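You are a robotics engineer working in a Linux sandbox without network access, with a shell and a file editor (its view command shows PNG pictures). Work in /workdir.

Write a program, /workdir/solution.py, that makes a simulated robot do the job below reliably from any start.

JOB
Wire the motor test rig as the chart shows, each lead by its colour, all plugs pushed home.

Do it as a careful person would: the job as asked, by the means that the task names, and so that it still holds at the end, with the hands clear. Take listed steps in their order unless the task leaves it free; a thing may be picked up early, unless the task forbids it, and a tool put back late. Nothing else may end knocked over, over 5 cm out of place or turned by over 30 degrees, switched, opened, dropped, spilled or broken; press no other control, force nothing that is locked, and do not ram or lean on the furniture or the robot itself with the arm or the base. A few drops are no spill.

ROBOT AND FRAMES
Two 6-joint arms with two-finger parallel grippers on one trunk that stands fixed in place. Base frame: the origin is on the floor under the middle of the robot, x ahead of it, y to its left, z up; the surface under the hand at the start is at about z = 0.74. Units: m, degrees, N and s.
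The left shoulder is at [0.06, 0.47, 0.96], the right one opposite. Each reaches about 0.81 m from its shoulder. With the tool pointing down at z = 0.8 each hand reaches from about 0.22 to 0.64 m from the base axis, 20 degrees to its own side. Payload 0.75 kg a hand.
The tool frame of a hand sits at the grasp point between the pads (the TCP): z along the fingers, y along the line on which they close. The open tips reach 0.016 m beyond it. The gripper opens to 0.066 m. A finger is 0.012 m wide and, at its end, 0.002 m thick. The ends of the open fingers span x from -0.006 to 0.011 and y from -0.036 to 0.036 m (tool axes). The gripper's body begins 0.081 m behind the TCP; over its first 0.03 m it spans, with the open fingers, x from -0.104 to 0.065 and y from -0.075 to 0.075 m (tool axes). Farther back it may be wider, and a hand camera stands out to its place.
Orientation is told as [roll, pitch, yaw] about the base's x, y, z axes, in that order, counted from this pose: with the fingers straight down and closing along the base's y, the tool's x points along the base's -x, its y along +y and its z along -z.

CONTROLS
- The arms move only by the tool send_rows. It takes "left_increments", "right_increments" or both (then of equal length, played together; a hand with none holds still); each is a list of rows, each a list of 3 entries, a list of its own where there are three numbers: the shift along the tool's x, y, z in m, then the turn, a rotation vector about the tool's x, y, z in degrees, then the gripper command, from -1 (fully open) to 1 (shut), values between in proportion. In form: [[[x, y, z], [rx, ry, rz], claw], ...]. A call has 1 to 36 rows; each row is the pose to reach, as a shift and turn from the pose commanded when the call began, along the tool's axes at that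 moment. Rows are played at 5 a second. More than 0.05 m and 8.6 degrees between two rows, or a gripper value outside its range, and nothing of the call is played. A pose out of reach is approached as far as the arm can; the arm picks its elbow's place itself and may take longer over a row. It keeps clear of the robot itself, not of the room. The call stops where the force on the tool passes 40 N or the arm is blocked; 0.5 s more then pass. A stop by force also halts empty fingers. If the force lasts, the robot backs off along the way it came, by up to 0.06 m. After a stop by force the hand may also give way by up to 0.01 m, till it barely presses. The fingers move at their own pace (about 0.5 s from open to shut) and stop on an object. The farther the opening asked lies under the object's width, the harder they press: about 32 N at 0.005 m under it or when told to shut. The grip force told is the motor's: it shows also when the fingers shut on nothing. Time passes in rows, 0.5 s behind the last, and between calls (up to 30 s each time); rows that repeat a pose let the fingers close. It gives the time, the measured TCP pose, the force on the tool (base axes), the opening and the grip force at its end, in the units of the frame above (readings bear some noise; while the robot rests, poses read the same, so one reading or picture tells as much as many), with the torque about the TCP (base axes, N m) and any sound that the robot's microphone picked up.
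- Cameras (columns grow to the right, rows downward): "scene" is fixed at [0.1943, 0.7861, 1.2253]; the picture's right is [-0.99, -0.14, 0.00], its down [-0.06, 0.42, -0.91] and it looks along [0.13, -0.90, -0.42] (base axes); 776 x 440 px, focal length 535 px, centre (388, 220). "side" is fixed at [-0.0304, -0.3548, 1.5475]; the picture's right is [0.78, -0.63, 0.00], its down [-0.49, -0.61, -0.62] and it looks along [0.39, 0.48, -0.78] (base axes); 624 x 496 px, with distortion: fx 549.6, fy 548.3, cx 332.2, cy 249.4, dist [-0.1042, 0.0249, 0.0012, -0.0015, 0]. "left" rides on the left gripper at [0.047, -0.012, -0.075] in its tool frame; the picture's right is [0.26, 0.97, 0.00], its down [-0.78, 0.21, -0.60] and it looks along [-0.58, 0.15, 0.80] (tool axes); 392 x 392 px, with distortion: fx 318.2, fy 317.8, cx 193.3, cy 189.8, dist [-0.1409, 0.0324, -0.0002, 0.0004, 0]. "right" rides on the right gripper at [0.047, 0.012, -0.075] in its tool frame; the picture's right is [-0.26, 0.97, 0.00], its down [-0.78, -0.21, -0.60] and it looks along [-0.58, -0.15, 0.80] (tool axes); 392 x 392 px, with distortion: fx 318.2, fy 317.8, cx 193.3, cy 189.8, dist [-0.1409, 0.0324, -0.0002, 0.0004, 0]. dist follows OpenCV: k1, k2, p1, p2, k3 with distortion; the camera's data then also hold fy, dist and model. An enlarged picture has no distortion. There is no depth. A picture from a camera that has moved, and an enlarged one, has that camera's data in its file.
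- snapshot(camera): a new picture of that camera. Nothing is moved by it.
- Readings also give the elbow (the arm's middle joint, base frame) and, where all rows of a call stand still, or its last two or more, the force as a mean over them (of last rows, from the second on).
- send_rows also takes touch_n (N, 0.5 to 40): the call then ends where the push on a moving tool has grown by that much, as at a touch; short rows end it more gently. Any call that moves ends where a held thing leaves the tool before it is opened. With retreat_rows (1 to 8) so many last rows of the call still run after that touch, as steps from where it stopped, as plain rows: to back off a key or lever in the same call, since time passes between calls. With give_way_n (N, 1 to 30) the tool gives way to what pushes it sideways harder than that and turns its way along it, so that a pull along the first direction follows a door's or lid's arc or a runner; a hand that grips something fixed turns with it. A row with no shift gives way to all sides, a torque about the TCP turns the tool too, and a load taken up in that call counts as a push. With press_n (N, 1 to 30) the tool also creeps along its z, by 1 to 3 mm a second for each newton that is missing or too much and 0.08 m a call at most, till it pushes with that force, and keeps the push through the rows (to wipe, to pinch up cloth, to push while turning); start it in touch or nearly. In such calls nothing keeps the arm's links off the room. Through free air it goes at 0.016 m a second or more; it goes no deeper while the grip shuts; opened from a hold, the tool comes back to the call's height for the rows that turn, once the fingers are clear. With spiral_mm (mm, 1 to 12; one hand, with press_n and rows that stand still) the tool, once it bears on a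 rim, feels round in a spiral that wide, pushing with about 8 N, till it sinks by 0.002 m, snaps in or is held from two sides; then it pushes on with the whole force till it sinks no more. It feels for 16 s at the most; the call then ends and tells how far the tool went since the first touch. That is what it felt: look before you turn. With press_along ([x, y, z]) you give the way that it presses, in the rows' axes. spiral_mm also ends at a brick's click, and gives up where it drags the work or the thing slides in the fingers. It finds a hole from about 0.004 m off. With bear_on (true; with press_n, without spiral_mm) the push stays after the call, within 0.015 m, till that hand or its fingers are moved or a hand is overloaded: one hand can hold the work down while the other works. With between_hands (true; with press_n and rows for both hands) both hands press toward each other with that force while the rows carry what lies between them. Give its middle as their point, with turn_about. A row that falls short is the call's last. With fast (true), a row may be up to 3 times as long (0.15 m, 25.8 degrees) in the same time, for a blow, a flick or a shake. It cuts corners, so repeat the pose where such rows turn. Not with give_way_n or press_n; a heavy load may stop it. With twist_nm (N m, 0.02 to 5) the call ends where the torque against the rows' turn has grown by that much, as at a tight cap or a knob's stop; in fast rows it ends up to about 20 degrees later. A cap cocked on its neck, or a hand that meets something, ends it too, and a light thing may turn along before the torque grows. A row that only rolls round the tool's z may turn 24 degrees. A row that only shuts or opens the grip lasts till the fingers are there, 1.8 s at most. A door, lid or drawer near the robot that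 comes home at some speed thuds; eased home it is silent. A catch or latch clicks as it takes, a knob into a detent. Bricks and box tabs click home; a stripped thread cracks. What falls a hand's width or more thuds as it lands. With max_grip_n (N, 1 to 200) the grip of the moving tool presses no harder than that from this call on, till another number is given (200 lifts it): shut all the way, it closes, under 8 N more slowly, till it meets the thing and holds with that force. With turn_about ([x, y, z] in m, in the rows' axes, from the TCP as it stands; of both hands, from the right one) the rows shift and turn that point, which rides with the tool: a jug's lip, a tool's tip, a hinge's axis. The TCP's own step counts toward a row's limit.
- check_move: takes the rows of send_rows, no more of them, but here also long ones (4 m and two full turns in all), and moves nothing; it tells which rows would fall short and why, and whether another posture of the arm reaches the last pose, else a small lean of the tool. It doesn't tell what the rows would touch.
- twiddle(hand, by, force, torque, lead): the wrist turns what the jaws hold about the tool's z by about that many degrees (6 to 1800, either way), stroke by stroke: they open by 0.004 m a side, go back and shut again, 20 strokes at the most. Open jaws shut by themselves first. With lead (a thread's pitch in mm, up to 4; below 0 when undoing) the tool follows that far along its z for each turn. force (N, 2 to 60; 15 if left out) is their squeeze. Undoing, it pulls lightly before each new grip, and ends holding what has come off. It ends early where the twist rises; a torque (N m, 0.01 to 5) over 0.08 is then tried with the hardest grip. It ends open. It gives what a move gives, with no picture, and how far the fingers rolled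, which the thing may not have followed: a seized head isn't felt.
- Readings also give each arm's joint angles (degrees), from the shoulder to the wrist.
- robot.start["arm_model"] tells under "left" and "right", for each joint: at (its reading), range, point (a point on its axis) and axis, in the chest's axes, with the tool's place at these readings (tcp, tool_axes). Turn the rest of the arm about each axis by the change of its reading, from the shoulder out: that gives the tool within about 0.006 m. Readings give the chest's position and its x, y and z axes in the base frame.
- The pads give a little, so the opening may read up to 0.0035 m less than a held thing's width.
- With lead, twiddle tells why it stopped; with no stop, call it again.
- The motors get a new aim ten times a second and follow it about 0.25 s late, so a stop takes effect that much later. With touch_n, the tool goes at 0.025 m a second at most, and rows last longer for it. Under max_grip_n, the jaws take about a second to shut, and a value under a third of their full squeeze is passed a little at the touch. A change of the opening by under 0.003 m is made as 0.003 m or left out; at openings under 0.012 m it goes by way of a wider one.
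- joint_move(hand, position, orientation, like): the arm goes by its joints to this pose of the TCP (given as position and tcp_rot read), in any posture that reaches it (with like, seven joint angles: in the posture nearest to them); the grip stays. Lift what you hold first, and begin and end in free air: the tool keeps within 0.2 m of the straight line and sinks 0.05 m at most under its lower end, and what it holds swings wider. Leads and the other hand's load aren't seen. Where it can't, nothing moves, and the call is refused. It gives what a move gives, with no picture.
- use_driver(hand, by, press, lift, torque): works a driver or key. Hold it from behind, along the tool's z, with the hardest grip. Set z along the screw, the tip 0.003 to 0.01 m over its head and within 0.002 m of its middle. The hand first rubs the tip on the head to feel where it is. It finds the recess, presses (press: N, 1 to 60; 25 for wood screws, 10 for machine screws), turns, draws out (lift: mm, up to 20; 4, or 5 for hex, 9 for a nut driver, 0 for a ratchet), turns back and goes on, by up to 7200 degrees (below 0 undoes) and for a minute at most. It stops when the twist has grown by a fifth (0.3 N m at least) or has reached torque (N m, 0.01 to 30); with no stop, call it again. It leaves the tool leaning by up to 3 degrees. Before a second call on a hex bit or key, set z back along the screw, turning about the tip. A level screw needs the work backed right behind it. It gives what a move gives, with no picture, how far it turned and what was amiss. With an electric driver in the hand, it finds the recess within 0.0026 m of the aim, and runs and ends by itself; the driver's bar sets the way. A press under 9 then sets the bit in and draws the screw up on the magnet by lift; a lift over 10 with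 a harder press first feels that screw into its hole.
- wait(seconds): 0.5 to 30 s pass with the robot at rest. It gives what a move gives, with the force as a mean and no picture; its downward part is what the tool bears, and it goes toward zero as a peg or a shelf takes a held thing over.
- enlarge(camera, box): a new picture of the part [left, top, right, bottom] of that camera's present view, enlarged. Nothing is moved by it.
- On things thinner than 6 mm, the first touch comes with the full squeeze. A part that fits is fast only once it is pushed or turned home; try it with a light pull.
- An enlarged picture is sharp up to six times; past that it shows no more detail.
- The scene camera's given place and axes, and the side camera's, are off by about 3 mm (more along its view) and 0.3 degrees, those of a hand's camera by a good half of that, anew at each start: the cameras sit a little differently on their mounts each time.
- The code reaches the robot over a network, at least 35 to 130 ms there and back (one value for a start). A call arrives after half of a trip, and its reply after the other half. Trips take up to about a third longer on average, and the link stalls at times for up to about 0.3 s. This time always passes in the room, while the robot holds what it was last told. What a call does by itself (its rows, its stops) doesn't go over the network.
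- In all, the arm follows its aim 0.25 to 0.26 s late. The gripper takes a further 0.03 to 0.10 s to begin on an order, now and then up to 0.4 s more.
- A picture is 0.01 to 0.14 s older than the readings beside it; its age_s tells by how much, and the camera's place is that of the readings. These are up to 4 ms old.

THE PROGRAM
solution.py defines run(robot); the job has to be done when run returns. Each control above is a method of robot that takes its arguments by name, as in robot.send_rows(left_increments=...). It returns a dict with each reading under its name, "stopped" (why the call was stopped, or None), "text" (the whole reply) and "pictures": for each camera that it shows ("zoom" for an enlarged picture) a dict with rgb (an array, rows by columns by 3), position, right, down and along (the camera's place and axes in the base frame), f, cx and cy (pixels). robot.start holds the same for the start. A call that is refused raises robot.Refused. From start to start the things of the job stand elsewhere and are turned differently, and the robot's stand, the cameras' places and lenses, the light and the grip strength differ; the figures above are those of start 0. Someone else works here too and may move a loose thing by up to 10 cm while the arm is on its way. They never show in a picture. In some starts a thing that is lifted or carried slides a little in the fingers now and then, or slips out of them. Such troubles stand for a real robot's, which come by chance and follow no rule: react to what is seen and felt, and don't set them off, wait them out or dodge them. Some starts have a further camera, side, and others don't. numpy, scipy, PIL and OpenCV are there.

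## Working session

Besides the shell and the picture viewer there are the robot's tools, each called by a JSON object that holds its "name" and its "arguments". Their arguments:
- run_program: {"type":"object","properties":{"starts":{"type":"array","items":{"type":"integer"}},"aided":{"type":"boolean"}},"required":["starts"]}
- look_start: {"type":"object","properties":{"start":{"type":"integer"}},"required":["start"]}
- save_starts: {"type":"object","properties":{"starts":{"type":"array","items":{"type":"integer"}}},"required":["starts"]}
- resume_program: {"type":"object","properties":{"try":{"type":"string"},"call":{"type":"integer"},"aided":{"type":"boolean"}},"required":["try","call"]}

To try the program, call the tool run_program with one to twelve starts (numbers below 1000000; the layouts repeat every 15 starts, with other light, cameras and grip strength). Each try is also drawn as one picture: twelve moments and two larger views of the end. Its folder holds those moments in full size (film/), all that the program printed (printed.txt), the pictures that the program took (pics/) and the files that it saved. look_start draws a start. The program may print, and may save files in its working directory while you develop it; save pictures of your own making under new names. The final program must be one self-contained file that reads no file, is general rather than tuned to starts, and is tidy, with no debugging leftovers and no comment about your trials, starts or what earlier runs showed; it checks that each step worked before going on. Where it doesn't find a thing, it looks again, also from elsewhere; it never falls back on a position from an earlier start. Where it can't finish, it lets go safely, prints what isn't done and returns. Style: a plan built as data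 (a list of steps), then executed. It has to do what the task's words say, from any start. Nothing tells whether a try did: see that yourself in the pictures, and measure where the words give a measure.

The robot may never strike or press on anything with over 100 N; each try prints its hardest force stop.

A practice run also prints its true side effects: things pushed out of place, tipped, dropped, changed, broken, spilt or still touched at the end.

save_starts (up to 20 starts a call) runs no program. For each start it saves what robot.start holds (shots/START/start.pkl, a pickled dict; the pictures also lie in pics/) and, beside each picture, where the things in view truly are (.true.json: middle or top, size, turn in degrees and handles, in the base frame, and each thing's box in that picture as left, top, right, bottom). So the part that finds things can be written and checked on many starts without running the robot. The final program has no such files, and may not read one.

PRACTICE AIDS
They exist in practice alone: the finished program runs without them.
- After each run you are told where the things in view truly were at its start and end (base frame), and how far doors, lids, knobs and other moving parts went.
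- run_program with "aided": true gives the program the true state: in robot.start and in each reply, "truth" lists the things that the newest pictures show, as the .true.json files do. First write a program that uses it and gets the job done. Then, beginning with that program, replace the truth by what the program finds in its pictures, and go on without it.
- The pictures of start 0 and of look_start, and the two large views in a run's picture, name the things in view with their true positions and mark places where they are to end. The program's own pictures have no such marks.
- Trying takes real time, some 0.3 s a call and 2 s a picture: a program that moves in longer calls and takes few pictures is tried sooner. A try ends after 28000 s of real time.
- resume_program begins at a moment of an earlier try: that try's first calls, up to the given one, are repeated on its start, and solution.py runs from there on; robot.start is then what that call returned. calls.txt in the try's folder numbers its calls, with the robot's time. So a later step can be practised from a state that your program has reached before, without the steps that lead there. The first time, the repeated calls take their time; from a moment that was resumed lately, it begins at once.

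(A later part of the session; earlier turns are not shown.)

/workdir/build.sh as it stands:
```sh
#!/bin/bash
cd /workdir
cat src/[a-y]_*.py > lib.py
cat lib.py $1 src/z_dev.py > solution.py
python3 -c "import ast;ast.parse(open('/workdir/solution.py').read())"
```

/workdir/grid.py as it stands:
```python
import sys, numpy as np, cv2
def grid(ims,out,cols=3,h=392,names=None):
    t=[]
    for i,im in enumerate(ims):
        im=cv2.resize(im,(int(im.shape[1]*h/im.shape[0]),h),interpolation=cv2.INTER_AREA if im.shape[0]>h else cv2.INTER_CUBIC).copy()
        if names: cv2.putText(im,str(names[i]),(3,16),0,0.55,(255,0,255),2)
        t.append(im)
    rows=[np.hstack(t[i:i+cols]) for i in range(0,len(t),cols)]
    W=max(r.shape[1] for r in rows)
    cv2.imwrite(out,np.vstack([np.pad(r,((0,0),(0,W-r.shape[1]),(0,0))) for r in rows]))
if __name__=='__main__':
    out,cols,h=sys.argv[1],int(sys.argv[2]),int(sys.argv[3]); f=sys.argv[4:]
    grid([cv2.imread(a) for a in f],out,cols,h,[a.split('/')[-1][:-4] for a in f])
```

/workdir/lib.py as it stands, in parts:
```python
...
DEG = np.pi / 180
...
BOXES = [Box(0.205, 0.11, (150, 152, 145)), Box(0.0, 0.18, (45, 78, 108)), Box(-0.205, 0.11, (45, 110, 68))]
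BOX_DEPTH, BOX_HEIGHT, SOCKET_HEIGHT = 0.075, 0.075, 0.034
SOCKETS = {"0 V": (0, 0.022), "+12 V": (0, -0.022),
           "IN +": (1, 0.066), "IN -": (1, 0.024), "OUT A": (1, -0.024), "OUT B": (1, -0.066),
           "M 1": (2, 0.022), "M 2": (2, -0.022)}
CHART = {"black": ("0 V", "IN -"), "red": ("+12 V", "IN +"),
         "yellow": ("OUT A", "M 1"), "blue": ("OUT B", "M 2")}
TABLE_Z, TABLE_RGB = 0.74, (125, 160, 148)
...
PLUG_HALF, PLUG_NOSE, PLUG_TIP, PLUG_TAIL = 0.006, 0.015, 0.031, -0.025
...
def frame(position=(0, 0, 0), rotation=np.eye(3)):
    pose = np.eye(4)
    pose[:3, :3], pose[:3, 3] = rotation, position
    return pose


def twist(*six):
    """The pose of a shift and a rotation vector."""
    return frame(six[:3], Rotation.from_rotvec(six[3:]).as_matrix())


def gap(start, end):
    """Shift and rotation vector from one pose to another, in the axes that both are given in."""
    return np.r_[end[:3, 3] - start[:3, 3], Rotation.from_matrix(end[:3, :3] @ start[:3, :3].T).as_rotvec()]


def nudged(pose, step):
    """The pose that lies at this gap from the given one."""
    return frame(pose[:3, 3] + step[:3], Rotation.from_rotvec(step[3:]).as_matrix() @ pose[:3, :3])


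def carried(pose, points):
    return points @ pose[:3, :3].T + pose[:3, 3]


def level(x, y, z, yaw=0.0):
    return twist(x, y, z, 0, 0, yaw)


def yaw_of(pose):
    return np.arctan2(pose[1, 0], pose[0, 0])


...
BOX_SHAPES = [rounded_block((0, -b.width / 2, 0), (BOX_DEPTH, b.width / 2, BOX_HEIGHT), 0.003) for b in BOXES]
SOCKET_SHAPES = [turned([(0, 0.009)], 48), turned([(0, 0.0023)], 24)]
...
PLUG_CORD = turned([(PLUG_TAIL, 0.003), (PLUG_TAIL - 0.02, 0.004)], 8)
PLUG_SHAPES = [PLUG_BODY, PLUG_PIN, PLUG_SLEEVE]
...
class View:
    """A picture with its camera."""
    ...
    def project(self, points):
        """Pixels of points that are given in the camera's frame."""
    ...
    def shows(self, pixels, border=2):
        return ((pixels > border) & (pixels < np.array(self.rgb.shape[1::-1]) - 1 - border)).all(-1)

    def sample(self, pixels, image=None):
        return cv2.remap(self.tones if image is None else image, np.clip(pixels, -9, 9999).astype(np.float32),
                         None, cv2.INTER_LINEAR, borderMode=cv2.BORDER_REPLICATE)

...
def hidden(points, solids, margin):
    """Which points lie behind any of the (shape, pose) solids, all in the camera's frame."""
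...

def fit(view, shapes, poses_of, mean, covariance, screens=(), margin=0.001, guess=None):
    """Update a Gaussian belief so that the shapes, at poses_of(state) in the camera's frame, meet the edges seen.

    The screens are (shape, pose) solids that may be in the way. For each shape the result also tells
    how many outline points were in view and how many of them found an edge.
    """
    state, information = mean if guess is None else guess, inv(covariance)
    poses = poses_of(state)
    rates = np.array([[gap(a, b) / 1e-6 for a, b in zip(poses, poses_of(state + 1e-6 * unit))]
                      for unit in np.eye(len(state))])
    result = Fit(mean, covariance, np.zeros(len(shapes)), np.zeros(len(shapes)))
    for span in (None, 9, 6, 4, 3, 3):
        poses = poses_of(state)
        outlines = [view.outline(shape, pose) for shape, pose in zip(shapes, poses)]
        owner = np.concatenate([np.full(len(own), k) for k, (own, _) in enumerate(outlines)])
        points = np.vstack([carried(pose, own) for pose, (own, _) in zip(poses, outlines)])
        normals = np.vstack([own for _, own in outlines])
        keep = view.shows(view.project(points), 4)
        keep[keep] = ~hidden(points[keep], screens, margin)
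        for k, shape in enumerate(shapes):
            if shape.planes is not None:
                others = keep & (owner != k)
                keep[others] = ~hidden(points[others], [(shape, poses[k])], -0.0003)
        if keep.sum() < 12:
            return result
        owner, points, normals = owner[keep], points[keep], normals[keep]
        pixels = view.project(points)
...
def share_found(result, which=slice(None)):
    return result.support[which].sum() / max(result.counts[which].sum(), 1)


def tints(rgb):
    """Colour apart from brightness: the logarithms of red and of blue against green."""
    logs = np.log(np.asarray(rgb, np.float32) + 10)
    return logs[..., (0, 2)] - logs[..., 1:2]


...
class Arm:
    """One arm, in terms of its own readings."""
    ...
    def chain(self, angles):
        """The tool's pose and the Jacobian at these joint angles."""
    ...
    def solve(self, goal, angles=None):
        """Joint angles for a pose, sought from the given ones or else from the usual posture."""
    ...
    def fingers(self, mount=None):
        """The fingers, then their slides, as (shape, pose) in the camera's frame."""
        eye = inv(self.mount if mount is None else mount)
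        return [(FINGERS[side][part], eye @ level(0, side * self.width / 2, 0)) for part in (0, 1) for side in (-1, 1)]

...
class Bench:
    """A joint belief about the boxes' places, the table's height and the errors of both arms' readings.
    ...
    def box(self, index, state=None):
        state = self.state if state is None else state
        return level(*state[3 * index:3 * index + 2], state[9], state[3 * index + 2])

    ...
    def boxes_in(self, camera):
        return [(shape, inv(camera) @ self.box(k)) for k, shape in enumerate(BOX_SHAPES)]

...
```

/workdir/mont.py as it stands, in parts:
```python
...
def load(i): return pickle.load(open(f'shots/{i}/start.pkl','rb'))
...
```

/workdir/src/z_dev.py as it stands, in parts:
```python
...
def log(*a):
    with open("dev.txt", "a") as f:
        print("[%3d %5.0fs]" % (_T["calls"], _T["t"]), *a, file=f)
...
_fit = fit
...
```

```bash
cd /workdir && cat > src/e_topview.py <<'EOF'


# ---------------------------------------------------------------- the leads on the table

def ramp(value, low, high):
    return np.clip((value - low) / (high - low), 0, 1)


def likeness(rgb, ground):
    """How much each pixel looks like each lead, from 0 to 1, where the bare table would have the ground's colour."""
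    red, blue = np.moveaxis(tints(rgb) - tints(ground), -1, 0)
    chroma, hue = np.hypot(red, blue), np.degrees(np.arctan2(blue, red))
    darker = np.log((ground[..., 1] + 10.0) / (rgb[..., 1] + 10.0))
    return {"red": ramp(chroma, 0.45, 0.7) * ramp(np.abs(hue - 3), 35, 25),
            "yellow": ramp(chroma, 0.18, 0.35) * ramp(np.abs(hue + 70), 40, 30),
            "blue": ramp(chroma, 0.25, 0.42) * ramp(np.abs(hue - 105), 45, 30),
            "black": ramp(darker, 0.1, 0.3) * ramp(chroma, 0.07, 0.14) * ramp(chroma, 0.55, 0.4)
            * ramp(np.abs(hue - 27), 50, 35)}


class TopView:
    """The table before the boxes as seen from above, pieced together from the hand cameras' pictures."""

    CELL = 0.0015
    # What a lying plug looks like: (from x, to x, from |y|, to |y|, weight) for its body, its cord and what is bare.
    PATTERN = [(-0.014, 0.014, 0, 0.0052, 1.0), (-0.04, -0.016, 0, 0.002, 0.35),
               (-0.014, 0.014, 0.0105, 0.014, -0.6), (0.019, 0.028, 0, 0.006, -0.4), (-0.03, -0.02, 0.007, 0.011, -0.3)]

    def __init__(self, bench):
        self.origin = bench.box(1) @ level(-0.3, -0.45, PLUG_HALF)
        xs, ys = np.meshgrid(np.arange(0, 0.34, self.CELL), np.arange(0, 0.9, self.CELL))
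        self.points = carried(self.origin, np.stack([xs, ys, 0 * xs], -1))
        self.weight = np.zeros(xs.shape, np.float32)
        self.sums = {colour: np.zeros(xs.shape, np.float32) for colour in CHART}

    def add(self, view, camera, solids):
        """Take in a picture, less what the (shape, pose) solids in the camera's frame hide."""
        free = np.full(view.rgb.shape[:2], 255, np.uint8)
        for shape, pose in solids:
            outline = view.project(carried(pose, view.outline(shape, pose)[0]))
            if len(outline):
                cv2.fillPoly(free, [np.round(outline).astype(np.int32)], 0)
        pixels = view.project(carried(inv(camera), self.points))
        seen = view.shows(pixels) & (view.sample(pixels, cv2.erode(free, np.ones((7, 7)))) == 255)
        if not seen.any():
            return
        rgb = view.sample(pixels, cv2.GaussianBlur(view.rgb, (0, 0), 0.7))
        share = seen.astype(np.float32)
        filler = cv2.GaussianBlur(rgb * share[..., None], (0, 0), 8) / (cv2.GaussianBlur(share, (0, 0), 8) + 1e-6)[..., None]
        ground = cv2.medianBlur(np.where(seen[..., None], rgb, filler).astype(np.uint8), 33)
        self.weight += share
        for colour, like in likeness(rgb, ground).items():
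            self.sums[colour] += like * share
        self.last = rgb, seen

    def map(self, colour):
        return self.sums[colour] / np.maximum(self.weight, 1)

    def plugs(self, colour, count):
        """The poses of the likeliest lying plugs of a colour, at most so many."""
        image = self.map(colour)
        dx, dy = np.meshgrid(*[np.arange(-28, 29) * self.CELL] * 2)
        best, headings = np.zeros_like(image), np.zeros_like(image)
        for heading in np.arange(-180, 180, 5) * DEG:
            x, y = dx * np.cos(heading) + dy * np.sin(heading), np.abs(dy * np.cos(heading) - dx * np.sin(heading))
            kernel = np.zeros(x.shape, np.float32)
            for x0, x1, y0, y1, weight in self.PATTERN:
                part = ramp(np.minimum(x - x0, x1 - x), -0.0007, 0.0007) * ramp(y, y1 + 0.0007, y1 - 0.0007) * (y >= y0)
                kernel += weight * part / part.sum()
            score = cv2.filter2D(image, -1, kernel)
            headings, best = np.where(score > best, heading, headings), np.maximum(score, best)
        found = []
        while len(found) < count and best.max() > 0.3:
            cell = np.unravel_index(best.argmax(), best.shape)
            found.append((level(*self.points[cell], yaw_of(self.origin) + headings[cell]), best[cell]))
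            best[norm(self.points - self.points[cell], axis=-1) < 0.022] = 0
        return found
EOF
./build.sh t7.py; cat > an6.py <<'EOF'
from lib import *
import pickle,sys,glob,time
from grid import grid
rows=pickle.load(open('rows.pkl','rb'))
ims=[]
for run in sys.argv[1:]:
    st=pickle.load(open(run+'/log.pkl','rb'))['start']; data,state=pickle.load(open(run+'/scan.pkl','rb'))
    class R: start=st
    arms={n:Arm(R,n) for n in ('left','right')}; bench=Bench(list(arms.values()),(0,0,0)); bench.state=state
    top=TopView(bench); t=time.time(); mos=np.zeros(top.points.shape); 
    for d in data:
        arm=arms[d['name']]; arm.mount=d['mount']; v=View(dict(st['pictures'][arm.name],rgb=d['rgb']))
        top.add(v,d['camera'],arm.fingers()+bench.boxes_in(d['camera'])); mos+=top.last[0]*top.last[1][...,None]
    mos=(mos/np.maximum(top.weight,1)[...,None])[...,::-1].astype(np.uint8)
    cls=sum(top.map(c)[...,None]*np.array(k) for c,k in dict(red=(0,0,255),yellow=(0,255,255),blue=(255,80,0),black=(255,255,255)).items()).clip(0,255).astype(np.uint8)
    cls[top.weight==0]=60
    truth=rows[int(run.split('start')[1])%15][1]; out=[]
    for c in CHART:
        T=[level(*t['centre'],(t['yaw']+90)*DEG)@level(-.003,0,0) for t in truth if t['name']==c+' banana plug']
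        o=[]
        for p,s in top.plugs(c,3):
            g=min((gap(t,p) for t in T),key=lambda g:norm(g[:3])); o.append('%.2f(%d,%d,%d)'%(s,g[0]*1e3,g[1]*1e3,g[5]/DEG))
        out.append(c[:3]+' '+' '.join(o))
    print(run[5:],' | '.join(out),'%.1fs'%(time.time()-t))
    f=lambda a: np.ascontiguousarray(a.transpose(1,0,2)[::-1,::-1])
    ims+=[f(mos),f(cls)]
grid(ims,'v/a.png',2,290)
EOF
python3 an6.py runs/012_*
```

```text
012_start10 bla 0.66(1,14,2) 0.48(-14,0,-177) 0.44(0,12,2) | red 1.03(-2,12,-1) 1.03(-1,13,-1) 0.74(-22,20,178) | yel 1.32(-1,4,0) 1.12(0,6,4) 0.88(-22,11,-170) | blu 1.26(-4,7,2) 1.04(-5,6,1) 0.76(-25,-1,172) 1.7s
012_start11 bla 0.78(6,1,2) 0.66(7,2,1) 0.54(-15,2,177) | red 1.20(3,1,0) 1.13(4,0,0) 0.79(-19,5,169) | yel 1.35(8,1,-1) 1.34(13,2,-1) 0.93(-9,1,178) | blu 1.17(6,1,2) 1.10(6,1,-1) 0.75(-14,10,-177) 1.6s
012_start3 bla 0.99(-1,-2,2) 0.81(0,-3,2) 0.70(-23,-5,177) | red 1.32(-4,-3,1) 1.10(-3,-3,1) 0.84(-23,-17,-173) | yel 1.34(0,-1,2) 1.34(-1,0,2) 0.91(-23,0,177) | blu 1.27(-1,-2,0) 1.26(-3,-1,0) 0.85(-22,5,174) 1.6s
012_start5 bla 0.99(5,5,2) 0.88(7,3,-2) 0.64(-12,-8,-177) | red 1.31(1,5,2) 1.24(2,5,2) 0.85(-19,-4,-177) | yel 1.35(0,0,0) 1.24(0,0,0) 0.95(-24,-8,-179) | blu 1.30(3,0,-1) 1.26(1,0,-1) 0.95(-19,0,173) 1.6s
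012_start6 bla 0.90(-4,-11,0) 0.60(-25,-18,179) 0.47(17,-8,-5) | red 1.21(-6,-12,-2) 1.19(-5,-10,-2) 0.79(-29,-11,167) | yel 1.34(5,2,2) 1.28(5,1,2) 0.93(-16,11,-177) | blu 1.29(4,1,1) 0.96(1,0,1) 0.82(-15,-6,171) 1.6s
012_start8 bla 1.04(10,0,-1) 0.90(11,-1,-1) 0.71(-9,-11,-176) | red 1.31(8,0,1) 1.23(8,0,1) 0.85(-12,-9,-178) | yel 1.35(2,-3,-1) 1.35(3,-3,-1) 0.90(-17,4,178) | blu 1.28(6,-1,1) 1.22(9,-2,-3) 0.85(-16,-4,171) 1.5s
```

View /workdir/v/a.png

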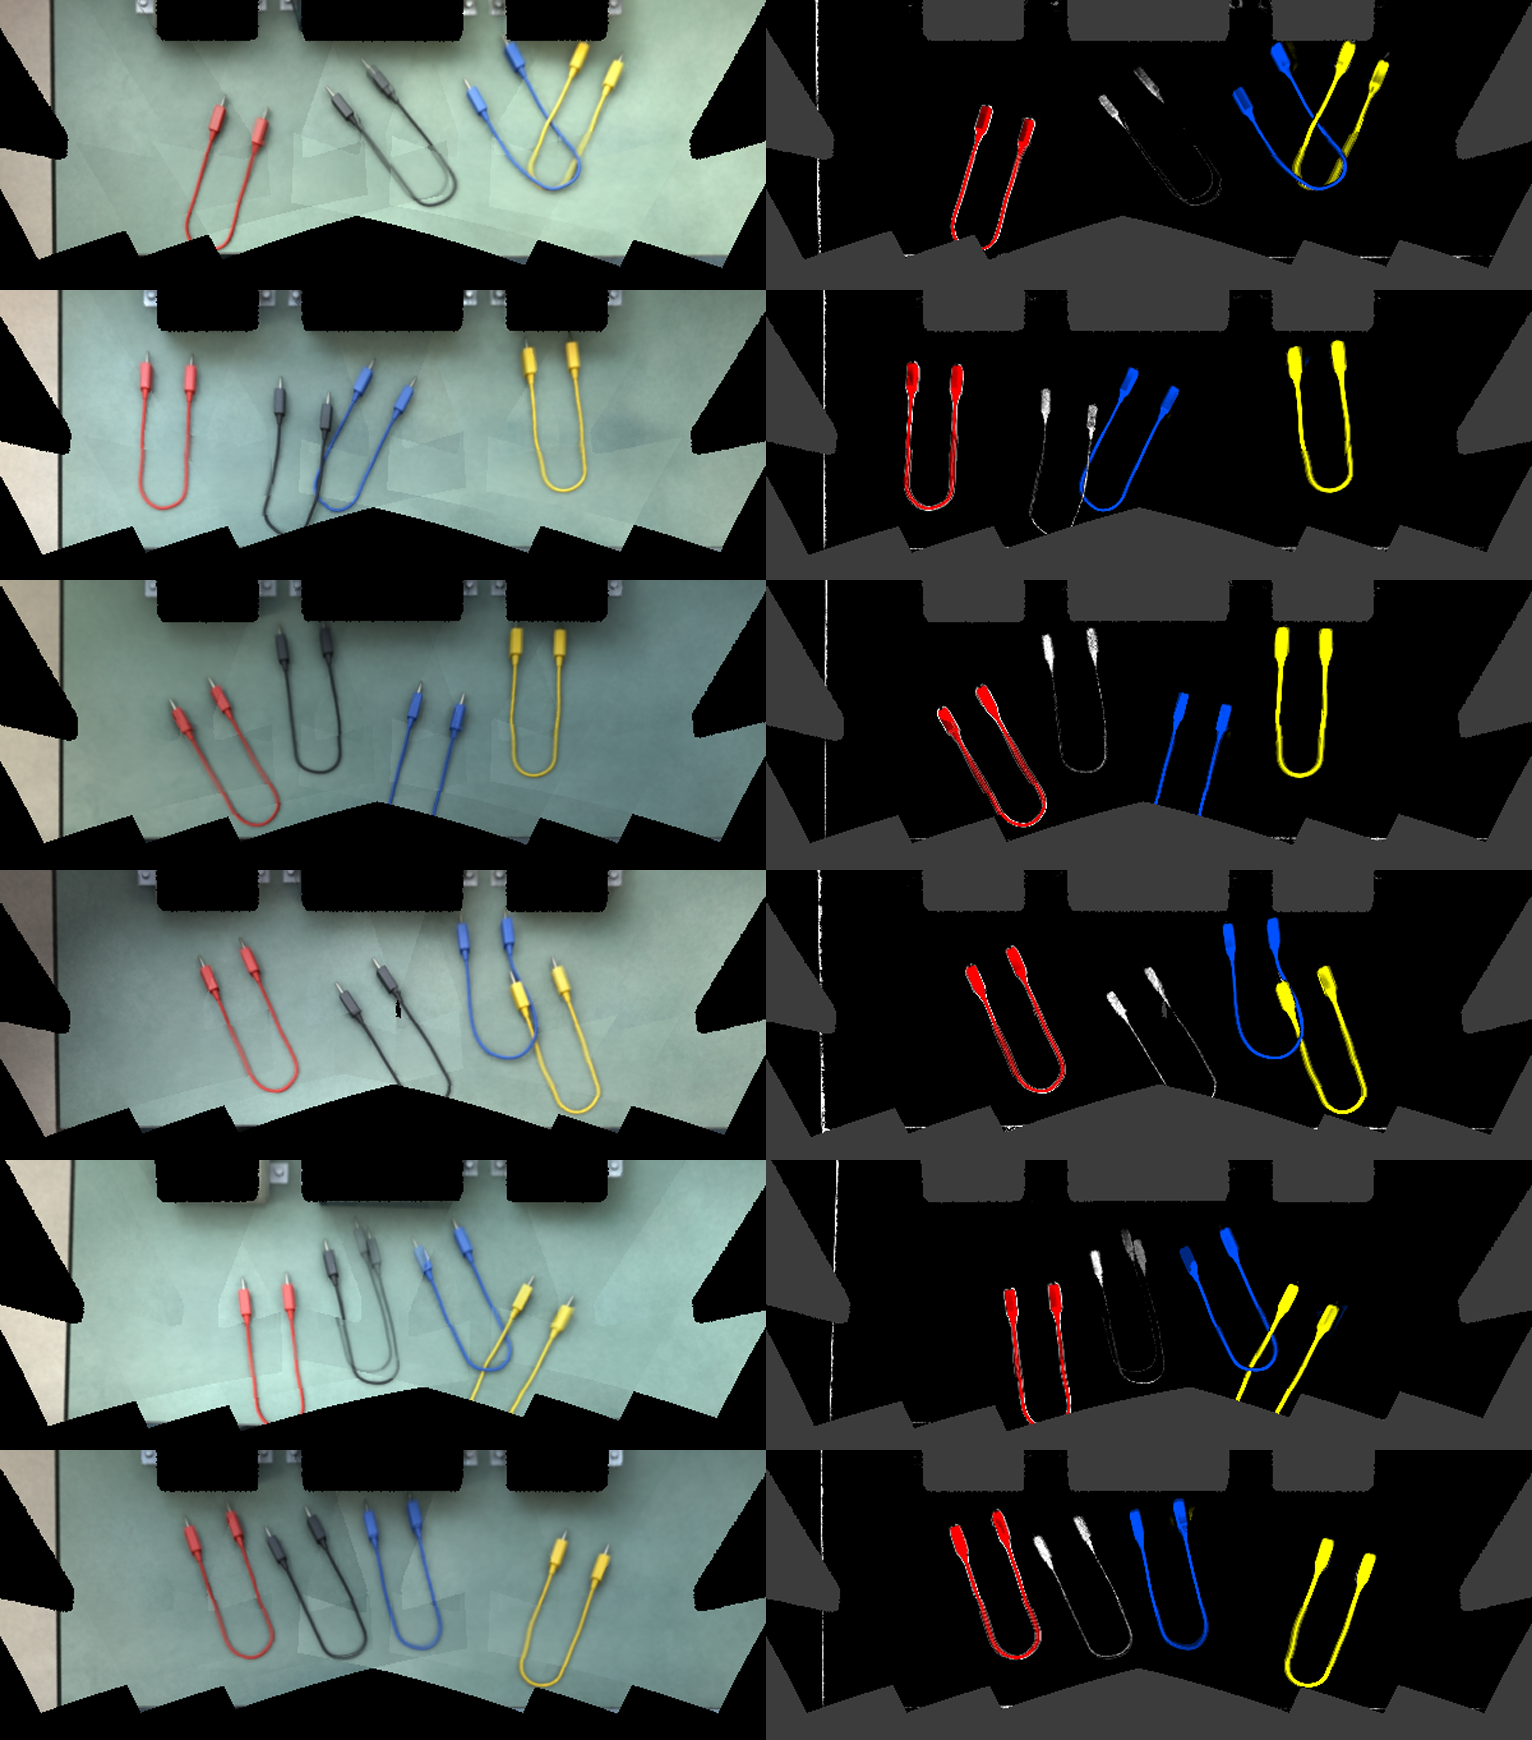

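```bash
cd /workdir/runs && grep _box 012_start6/dev.txt | awk '{print $(NF-3),$(NF-2),$NF}' | tr '\n' ';'; cd 012_start6/fits; python3 ../../../grid.py ../../../v/a.png 4 450 $(ls *box.jpg | awk -F_ '{l[$1]=$0} END{for(k in l) print l[k]}' | sort | head -8) $(ls ../../012_start10/fits/*box.jpg | awk -F/ '{split($NF,a,"_"); l[a[1]]=$0} END{for(k in l) print l[k]}' | sort | sed -n '2p;3p;4p;5p')
```

```text
008_007_box 0.48 170;008_008_box 0.45 168;008_009_box 0.34 176;008_010_box 0.38 176;008_011_box 0.35 230;008_012_box 0.94 190;010_013_box 0.74 211;010_014_box 0.76 211;010_015_box 0.77 211;010_016_box 0.87 212;012_017_box 0.94 213;014_018_box 0.84 213;016_019_box 0.93 275;018_020_box 0.89 250;020_021_box 0.92 138;023_022_box 0.96 166;025_023_box 0.95 228;027_024_box 0.94 205;029_025_box 0.90 217;031_026_box 0.90 289;033_027_box 0.90 254;035_028_box 0.87 140;
```

View /workdir/v/a.png

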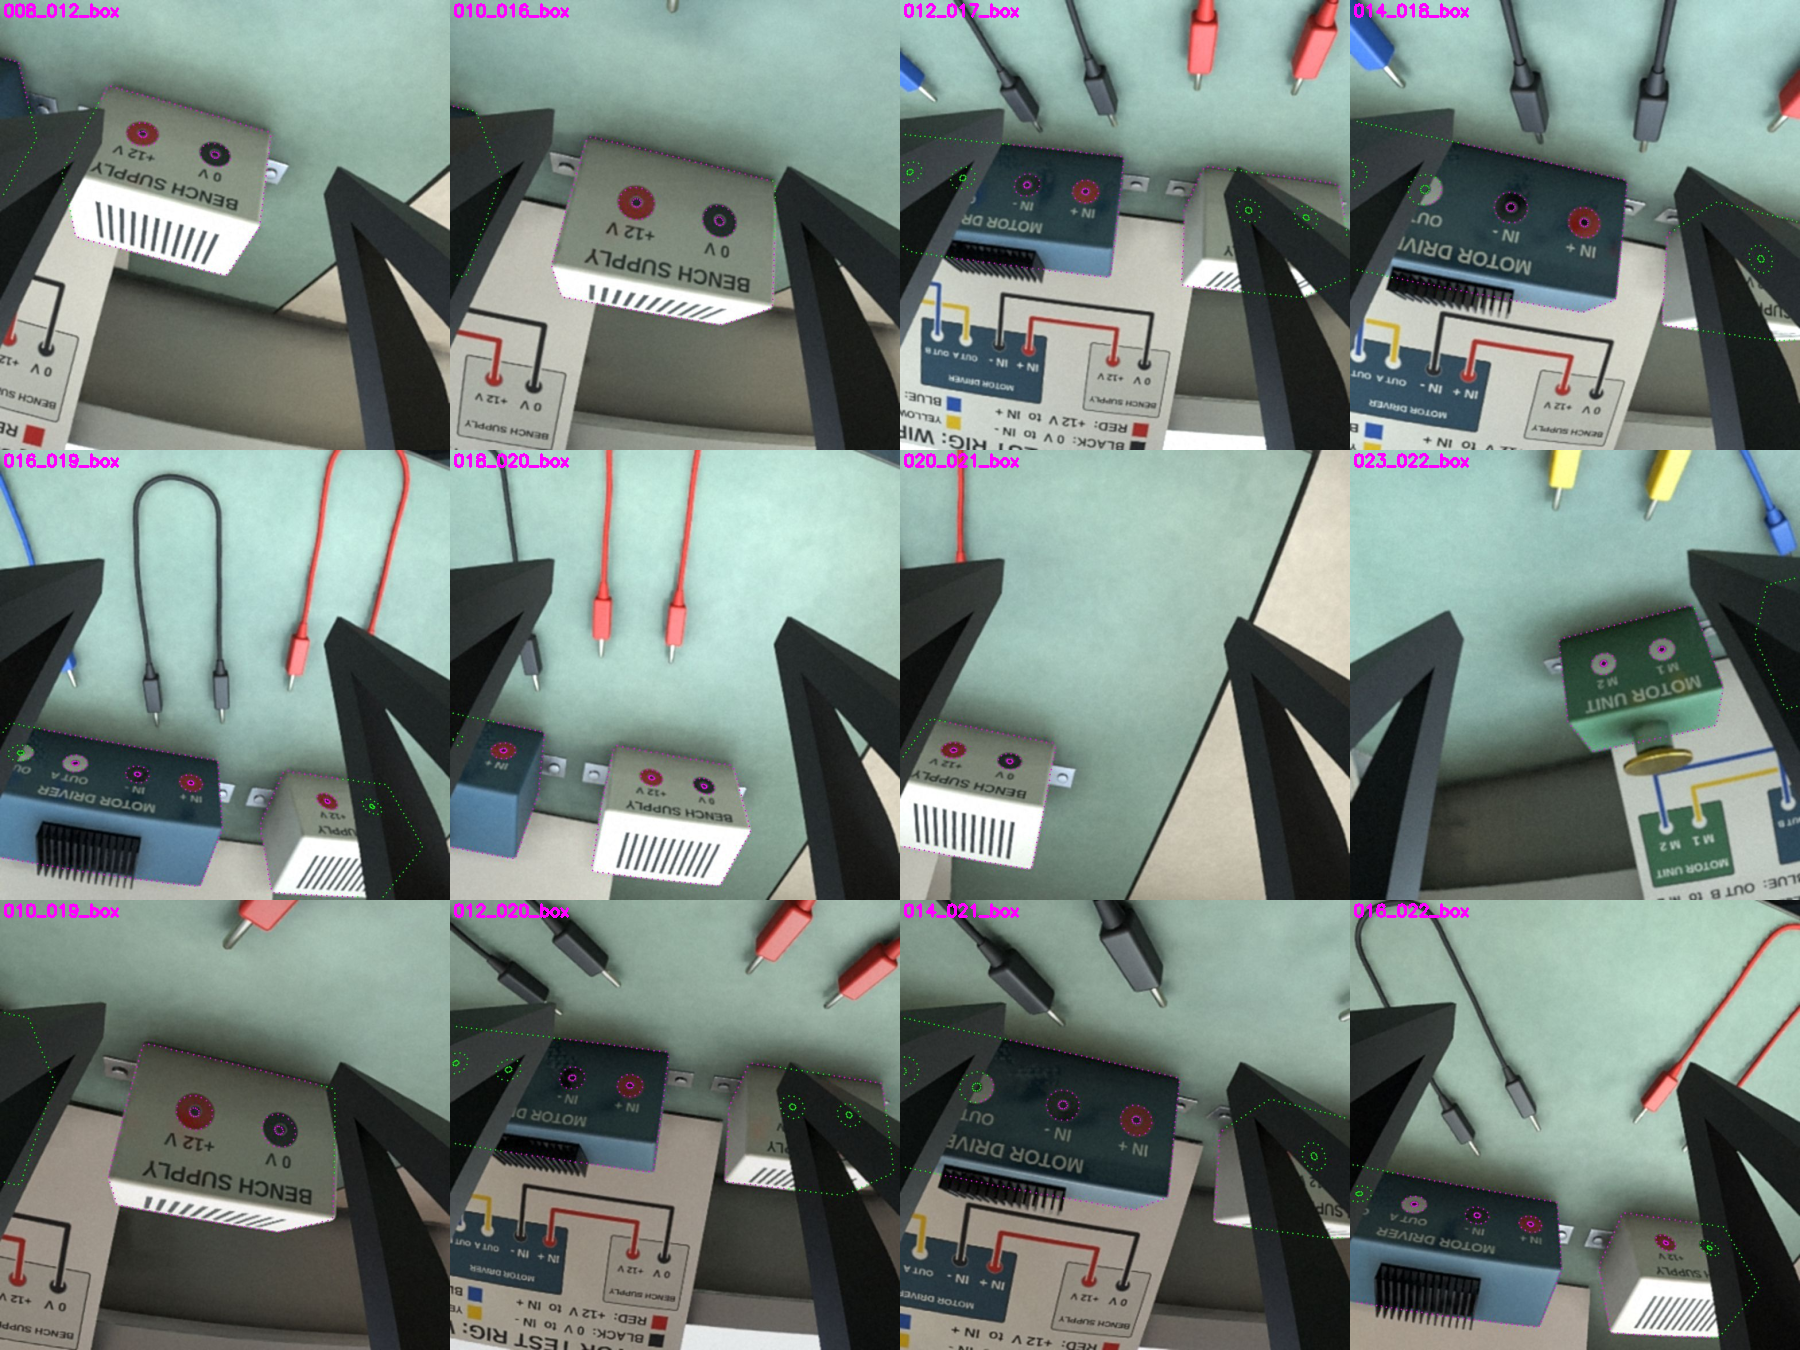

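```bash
cd /workdir && cat > src/d_bench.py <<'EOF'


# ---------------------------------------------------------------- where things truly are

class Bench:
    """A joint belief about the boxes' places, the table's height and the errors of both arms' readings.

    The state holds (x, y, yaw) for each box, the table's height, and for each arm six joint offsets
    and six numbers for the error that these leave, which fades as the arm moves on.
    Poses are given out in the rig's frame, which is that of the middle box.
    """

    DRIFT = np.array([0.0012] * 3 + [0.35 * DEG] * 3)

    def __init__(self, arms, row):
        x, y, yaw = row
        self.state, self.covariance = np.zeros(34), np.zeros((34, 34))
        self.state[:10] = [v for b in BOXES
                           for v in (x - b.along_row * np.sin(yaw), y + b.along_row * np.cos(yaw), yaw)] + [TABLE_Z]
        shared = np.vstack([[[1, 0, -b.along_row], [0, 1, 0], [0, 0, 1]] for b in BOXES]) * (0.015, 0.02, 3 * DEG)
        own = [0.002, 0.002, 0.7 * DEG] * 3 + [0.003] + [*np.array([1, 1, 1, 2.5, 2.5, 2.5]) * DEG, *self.DRIFT] * 2
        self.covariance[:9, :9] = shared @ shared.T
        self.covariance += np.diag(np.square(own))
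        self.slots = {arm.name: 10 + 12 * k for k, arm in enumerate(arms)}
        self.last_seen_at = {arm.name: arm.pose for arm in arms}

    @staticmethod
    def placed(index, state):
        """A box's pose in the base frame."""
        return level(*state[3 * index:3 * index + 2], state[9], state[3 * index + 2])

    @property
    def rig(self):
        return self.placed(1, self.state)

    def box(self, index):
        return inv(self.rig) @ self.placed(index, self.state)

    def socket(self, name):
        index, offset = SOCKETS[name]
        return self.box(index) @ level(0, offset, SOCKET_HEIGHT)

    def kept_share(self, arm, pose):
        way = gap(self.last_seen_at[arm.name], pose)
        return 0.98 * np.exp(-norm(way[:3]) / 0.25 - norm(way[3:]) / 1.0)

    def error(self, arm, pose, angles):
        slot = self.slots[arm.name]
        return (arm.chain(angles)[1] @ self.state[slot:slot + 6]
                + self.kept_share(arm, pose) * self.state[slot + 6:slot + 12])

    def tool(self, arm, view=None):
        """Where the arm's tool truly is, or was for a picture just taken."""
        pose = arm.pose if view is None else view.told @ inv(arm.told_mount)
        return inv(self.rig) @ nudged(pose, self.error(arm, pose, arm.angles))

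    def reading_for(self, arm, goal):
        """What the arm will read when its tool truly is at the goal."""
        reading = goal = self.rig @ goal
        angles = arm.angles if norm(gap(arm.pose, goal)) < 0.3 else None
        for _ in range(2):
            angles = arm.solve(reading, angles)
            reading = nudged(goal, -self.error(arm, reading, angles))
        return reading

    def sight(self, arm, view, screens=(), tries=1, needed=0.62):
        """Learn from the boxes and sockets in a hand camera's picture; returns the fit if it was good."""
        slot, pose = self.slots[arm.name], view.told @ inv(arm.told_mount)
        drift, kept = slice(slot + 6, slot + 12), self.kept_share(arm, pose)
        self.state[drift] *= kept
        self.covariance[drift] *= kept
        self.covariance[:, drift] *= kept
        self.covariance[drift, drift] += np.diag(self.DRIFT ** 2 * (1 - kept ** 2))
        self.last_seen_at[arm.name] = pose
        jacobian = arm.chain(arm.angles)[1]
        marks = [(index, level(-0.0002, offset, SOCKET_HEIGHT)) for index, offset in SOCKETS.values()]

        def poses_of(state):
            eye = inv(nudged(pose, jacobian @ state[slot:slot + 6] + state[drift]) @ arm.mount)
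            boxes = [eye @ self.placed(index, state) for index in range(len(BOXES))]
            return boxes + [boxes[index] @ mark for index, mark in marks for _ in SOCKET_SHAPES]

        result = best_fit(view, BOX_SHAPES + SOCKET_SHAPES * len(SOCKETS), poses_of, self.state, self.covariance,
                          arm.fingers() + list(screens), tries)
        if share_found(result) < needed or result.support.sum() < 15:
            return None
        self.state, self.covariance = result.state, result.covariance
        return result
EOF
python3 - <<'EOF'
s=open('/workdir/src/b_vision.py').read()
s=s.replace('''def tints(rgb):''','''def best_fit(view, shapes, poses_of, mean, covariance, screens, tries):
    """Fit from the mean, and then from other guesses until most of the outline is found."""
    guesses = np.random.default_rng(0).multivariate_normal(mean, covariance, tries - 1)
    best = fit(view, shapes, poses_of, mean, covariance, screens)
    for guess in guesses:
        if share_found(best) > 0.8:
            break
        best = max(best, fit(view, shapes, poses_of, mean, covariance, screens, guess=guess), key=share_found)
    return best


def fit_plug(view, guess, spread, screens, tries=1, shapes=PLUG_SHAPES):
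    """A plug's pose in the camera's frame, near a guess with this spread, and the share of its outline found."""
    result = best_fit(view, shapes, lambda six: [guess @ twist(*six)] * len(shapes), np.zeros(6),
                      np.diag(np.square(spread)), [*screens, (PLUG_CORD, guess)], tries)
    return guess @ twist(*result.state), share_found(result) * (result.counts.sum() > 30)


def tints(rgb):''')
s=s.replace("def fit(view, shapes, poses_of, mean, covariance, screens=(), margin=0.001, guess=None):","def fit(view, shapes, poses_of, mean, covariance, screens=(), guess=None):")
s=s.replace("keep[keep] = ~hidden(points[keep], screens, margin)","keep[keep] = ~hidden(points[keep], screens, 0.0008)")
open('/workdir/src/b_vision.py','w').write(s)
s=open('/workdir/src/z_dev.py').read()
s=s.replace("screens=(), margin=0.001, guess=None):\n    r = _fit(view, shapes, poses_of, mean, covariance, screens, margin, guess)","screens=(), guess=None):\n    margin = 0.0008; r = _fit(view, shapes, poses_of, mean, covariance, screens, guess)")
open('/workdir/src/z_dev.py','w').write(s)
EOF
cat > src/e_topview.py <<'EOF'


# ---------------------------------------------------------------- the leads on the table

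def ramp(value, low, high):
    return np.clip((value - low) / (high - low), 0, 1)


def patch(x0, x1, y0, y1, step=0.002):
    """Points that cover a level rectangle."""
    xs, ys = np.meshgrid(*[np.linspace(a, b, int(abs(b - a) / step) + 2) for a, b in ((x0, x1), (y0, y1))])
    return np.column_stack([xs.ravel(), ys.ravel(), np.zeros(xs.size)])


def likeness(rgb, ground):
    """How much each pixel looks like each lead, from 0 to 1, where the bare table would have the ground's colour."""
    red, blue = np.moveaxis(tints(rgb) - tints(ground), -1, 0)
    chroma, hue = np.hypot(red, blue), np.degrees(np.arctan2(blue, red))
    like = {"red": ramp(chroma, 0.45, 0.7) * ramp(np.abs(hue - 3), 35, 25),
            "yellow": ramp(chroma, 0.22, 0.42) * ramp(np.abs(hue + 70), 40, 30),
            "blue": ramp(chroma, 0.25, 0.42) * ramp(np.abs(hue - 105), 45, 30)}
    darker = np.log((ground[..., 1] + 10.0) / (rgb[..., 1] + 10.0))
    coloured = cv2.dilate(sum(like.values()), np.ones((5, 5)))
    like["black"] = ramp(darker + np.minimum(red, darker), 0.3, 0.5) * ramp(coloured, 0.5, 0.1)
    return like


class TopView:
    """The table before the boxes as seen from above, pieced together from the hand cameras' pictures."""

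    CELL, CORNER = 0.0015, np.array([-0.33, -0.45])

    def __init__(self):
        xs, ys = np.meshgrid(np.arange(self.CORNER[0], 0.04, self.CELL), np.arange(self.CORNER[1], 0.45, self.CELL))
        self.points = np.stack([xs, ys, np.full(xs.shape, PLUG_HALF)], -1)
        self.weight = np.zeros(xs.shape, np.float32)
        self.sums = {colour: np.zeros(xs.shape, np.float32) for colour in CHART}

    def add(self, view, camera, solids):
        """Take in a picture, less what the (shape, pose) solids in the camera's frame hide."""
        free = np.full(view.rgb.shape[:2], 255, np.uint8)
        for shape, pose in solids:
            outline = view.project(carried(pose, view.outline(shape, pose)[0]))
            if len(outline):
                cv2.fillPoly(free, [np.round(outline).astype(np.int32)], 0)
        pixels = view.project(carried(inv(camera), self.points))
        seen = view.shows(pixels) & (view.sample(pixels, cv2.erode(free, np.ones((7, 7)))) == 255)
        share = seen.astype(np.float32)
        rgb = view.sample(pixels, cv2.GaussianBlur(view.rgb, (0, 0), 0.7))
        around = cv2.GaussianBlur(np.dstack([rgb, np.ones_like(share)]) * share[..., None], (0, 0), 8)
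        rgb = np.where(seen[..., None], rgb, around[..., :3] / (around[..., 3:] + 1e-6)).astype(np.uint8)
        self.weight += share
        for colour, like in likeness(rgb, cv2.medianBlur(rgb, 33)).items():
            self.sums[colour] += like * share
        self.last = rgb, seen

    def map(self, colour):
        return self.sums[colour] / np.maximum(self.weight, 1)

    def read(self, image, points):
        """A map's values at rows of points."""
        return cv2.remap(image, ((points[..., :2] - self.CORNER) / self.CELL).astype(np.float32), None, cv2.INTER_LINEAR)

    def plugs(self, colour, count):
        """The poses of the likeliest lying plugs of a colour, at most so many."""
        image = self.map(colour)
        thick = cv2.GaussianBlur(image, (0, 0), 0.003 / self.CELL)
        spots = self.points[thick > max(0.4, np.sort(thick, None)[-1500])]
        if not len(spots):
            return []
        headings, scores = np.arange(-180, 180, 4) * DEG, []
        for heading in headings:
            def cover(*rectangle):
                return self.read(image, spots[:, None] + carried(level(0, 0, 0, heading), patch(*rectangle))).mean(1)

            corners = [cover(0, end * 0.013, side * 0.003, side * 0.005) for end in (-1, 1) for side in (-1, 1)]
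            bare = (cover(-0.014, 0.014, 0.011, 0.013) + cover(-0.014, 0.014, -0.013, -0.011)
                    + cover(-0.032, -0.02, 0.006, 0.008) + cover(-0.032, -0.02, -0.008, -0.006)
                    + 2 * cover(0.019, 0.027, -0.005, 0.005))
            scores.append(0.6 * np.mean(corners, 0) + 0.4 * np.min(corners, 0)
                          + 0.3 * cover(-0.036, -0.016, -0.001, 0.001) - 0.2 * bare)
        scores, found = np.array(scores), []
        while len(found) < count and scores.max() > 0.3:
            turn, spot = np.unravel_index(scores.argmax(), scores.shape)
            found.append((level(*spots[spot], headings[turn]), scores.max()))
            x, y, _ = carried(inv(found[-1][0]), spots).T
            scores[:, (np.abs(x + 0.005) < 0.03) & (np.abs(y) < 0.009)] = 0
        return found
EOF
./build.sh t7.py; cat > an6.py <<'EOF'
from lib import *
import pickle,sys,glob,time
from grid import grid
rows=pickle.load(open('rows.pkl','rb'))
ims=[]
for run in sys.argv[1:]:
    st=pickle.load(open(run+'/log.pkl','rb'))['start']
    if '006' in run:
        Z=[(n,np.load(f'{run}/top_{n}_{y}.npz')) for n in ('left','right') for y in (8,22)]
        data=[dict(name=n,rgb=z['rgb'],camera=z['camera'],mount=z['mount']) for n,z in Z]; state=Z[-1][1]['state']
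    else: data,state=pickle.load(open(run+'/scan.pkl','rb'))
    class R: start=st
    arms={n:Arm(R,n) for n in ('left','right')}; bench=Bench(list(arms.values()),(0,0,0)); bench.state=state
    top=TopView(); t=time.time(); mos=np.zeros(top.points.shape); 
    for d in data:
        arm=arms[d['name']]; arm.mount=d['mount']; v=View(dict(st['pictures'][arm.name],rgb=d['rgb'])); cam=inv(bench.rig)@d['camera']
        top.add(v,cam,arm.fingers()+[(s,inv(cam)@bench.box(k)) for k,s in enumerate(BOX_SHAPES)]); mos+=top.last[0]*top.last[1][...,None]
    mos=(mos/np.maximum(top.weight,1)[...,None])[...,::-1].astype(np.uint8)
    cls=sum(top.map(c)[...,None]*np.array(k) for c,k in dict(red=(0,0,255),yellow=(0,255,255),blue=(255,80,0),black=(255,255,255)).items()).clip(0,255).astype(np.uint8)
    cls[top.weight==0]=60
    truth=rows[int(run.split('start')[1])%15][1]; out=[]
    for c in CHART:
        T=[inv(bench.rig)@level(*t['centre'],(t['yaw']+90)*DEG)@level(-.003,0,0) for t in truth if t['name']==c+' banana plug']
        o=[]
        for p,s in top.plugs(c,3):
            g=min((gap(t,p) for t in T),key=lambda g:norm(g[:3])); o.append('%.2f(%d,%d,%d)'%(s,g[0]*1e3,g[1]*1e3,g[5]/DEG))
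        out.append(c[:3]+' '+' '.join(o))
    print(run[5:],' | '.join(out),'%.1fs'%(time.time()-t))
    f=lambda a: np.ascontiguousarray(a.transpose(1,0,2)[::-1,::-1])
    ims+=[f(cls)]
grid(ims,'v/a.png',3,250)
EOF
python3 an6.py runs/012_* runs/006*
```

```text
012_start10 bla 0.87(-1,13,-1) 0.69(-10,5,2) 0.56(109,353,-41) | red 0.90(-1,14,2) 0.82(-1,14,2) 0.38(-117,46,-173) | yel 1.22(-1,4,0) 0.88(0,5,0) 0.49(-127,61,-175) | blu 1.24(-2,7,0) 1.05(-2,6,0) 0.39(-59,-107,-164) 2.7s
012_start11 bla 0.83(5,1,2) 0.80(5,2,2) 0.56(-71,262,6) | red 1.12(4,1,0) 1.03(6,2,0) | yel 1.28(10,2,1) 1.28(8,1,-2) 0.48(-87,-4,173) | blu 1.06(7,1,3) 1.01(8,1,0) 0.33(-111,61,-179) 2.8s
012_start3 bla 1.23(-2,-3,0) 0.95(-2,-3,0) 0.56(-125,254,-11) | red 1.27(-2,-3,0) 0.96(-3,-3,0) 0.31(-117,-72,-172) | yel 1.29(0,-1,-1) 1.28(0,-2,-1) 0.49(-74,-3,-9) | blu 1.21(-2,-1,2) 1.15(-1,-2,-1) 0.33(-104,22,-177) 2.9s
012_start5 bla 1.23(3,3,0) 1.05(5,3,0) 0.55(-129,350,143) | red 1.26(0,4,1) 1.18(4,5,1) 0.32(-112,-48,-174) | yel 1.30(0,0,0) 1.05(0,0,0) 0.47(-133,-39,168) | blu 1.26(0,0,1) 1.20(4,1,1) 0.42(-86,-31,-2) 2.9s
012_start6 bla 1.10(-7,-12,0) 0.55(-175,296,168) 0.54(-94,299,-11) | red 1.12(-5,-11,-3) 1.08(-7,-10,0) 0.37(-126,-23,176) | yel 1.29(5,0,0) 1.16(3,1,0) 0.52(-92,49,-176) | blu 1.26(4,1,0) 0.85(3,0,0) 0.38(-115,-56,-171) 2.6s
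012_start8 bla 1.16(7,0,1) 0.98(8,-2,-2) 0.56(-81,252,-30) | red 1.24(9,0,1) 1.18(10,0,1) 0.31(-116,-43,-178) | yel 1.30(3,-3,-1) 1.29(3,-3,-1) 0.49(-117,38,-177) | blu 1.25(7,-1,-1) 1.17(8,-2,-1) 0.35(-125,-37,-169) 2.9s
006_start1 bla 0.85(-4,2,2) 0.77(9,0,-1) 0.56(-128,260,6) | red 1.25(8,1,-1) 1.21(11,1,2) 0.36(-103,49,174) | yel 1.30(4,-3,-1) 1.30(4,-3,-1) 0.51(-78,-35,170) | blu 1.18(7,-2,-2) 2.7s
006_start13 bla 0.79(-8,-10,0) 0.75(-17,-8,-12) 0.70(-138,137,131) | red 1.23(-7,-8,-2) 0.99(-9,-9,-1) 0.35(-102,-52,-13) | yel 0.63(-3,0,7) 0.54(-11,-7,-164) | blu 1.27(-8,-8,1) 0.89(-11,-8,1) 2.1s
006_start2 bla 0.98(-5,-6,1) 0.83(-18,-5,1) 0.80(-244,204,109) | red 0.99(-4,-7,0) 0.88(-5,-7,0) | yel 1.30(1,-1,0) 1.22(1,-1,0) 0.53(-112,-49,-179) | blu 1.21(1,-1,-1) 0.92(-1,-4,-1) 0.32(-120,-59,178) 2.5s
```

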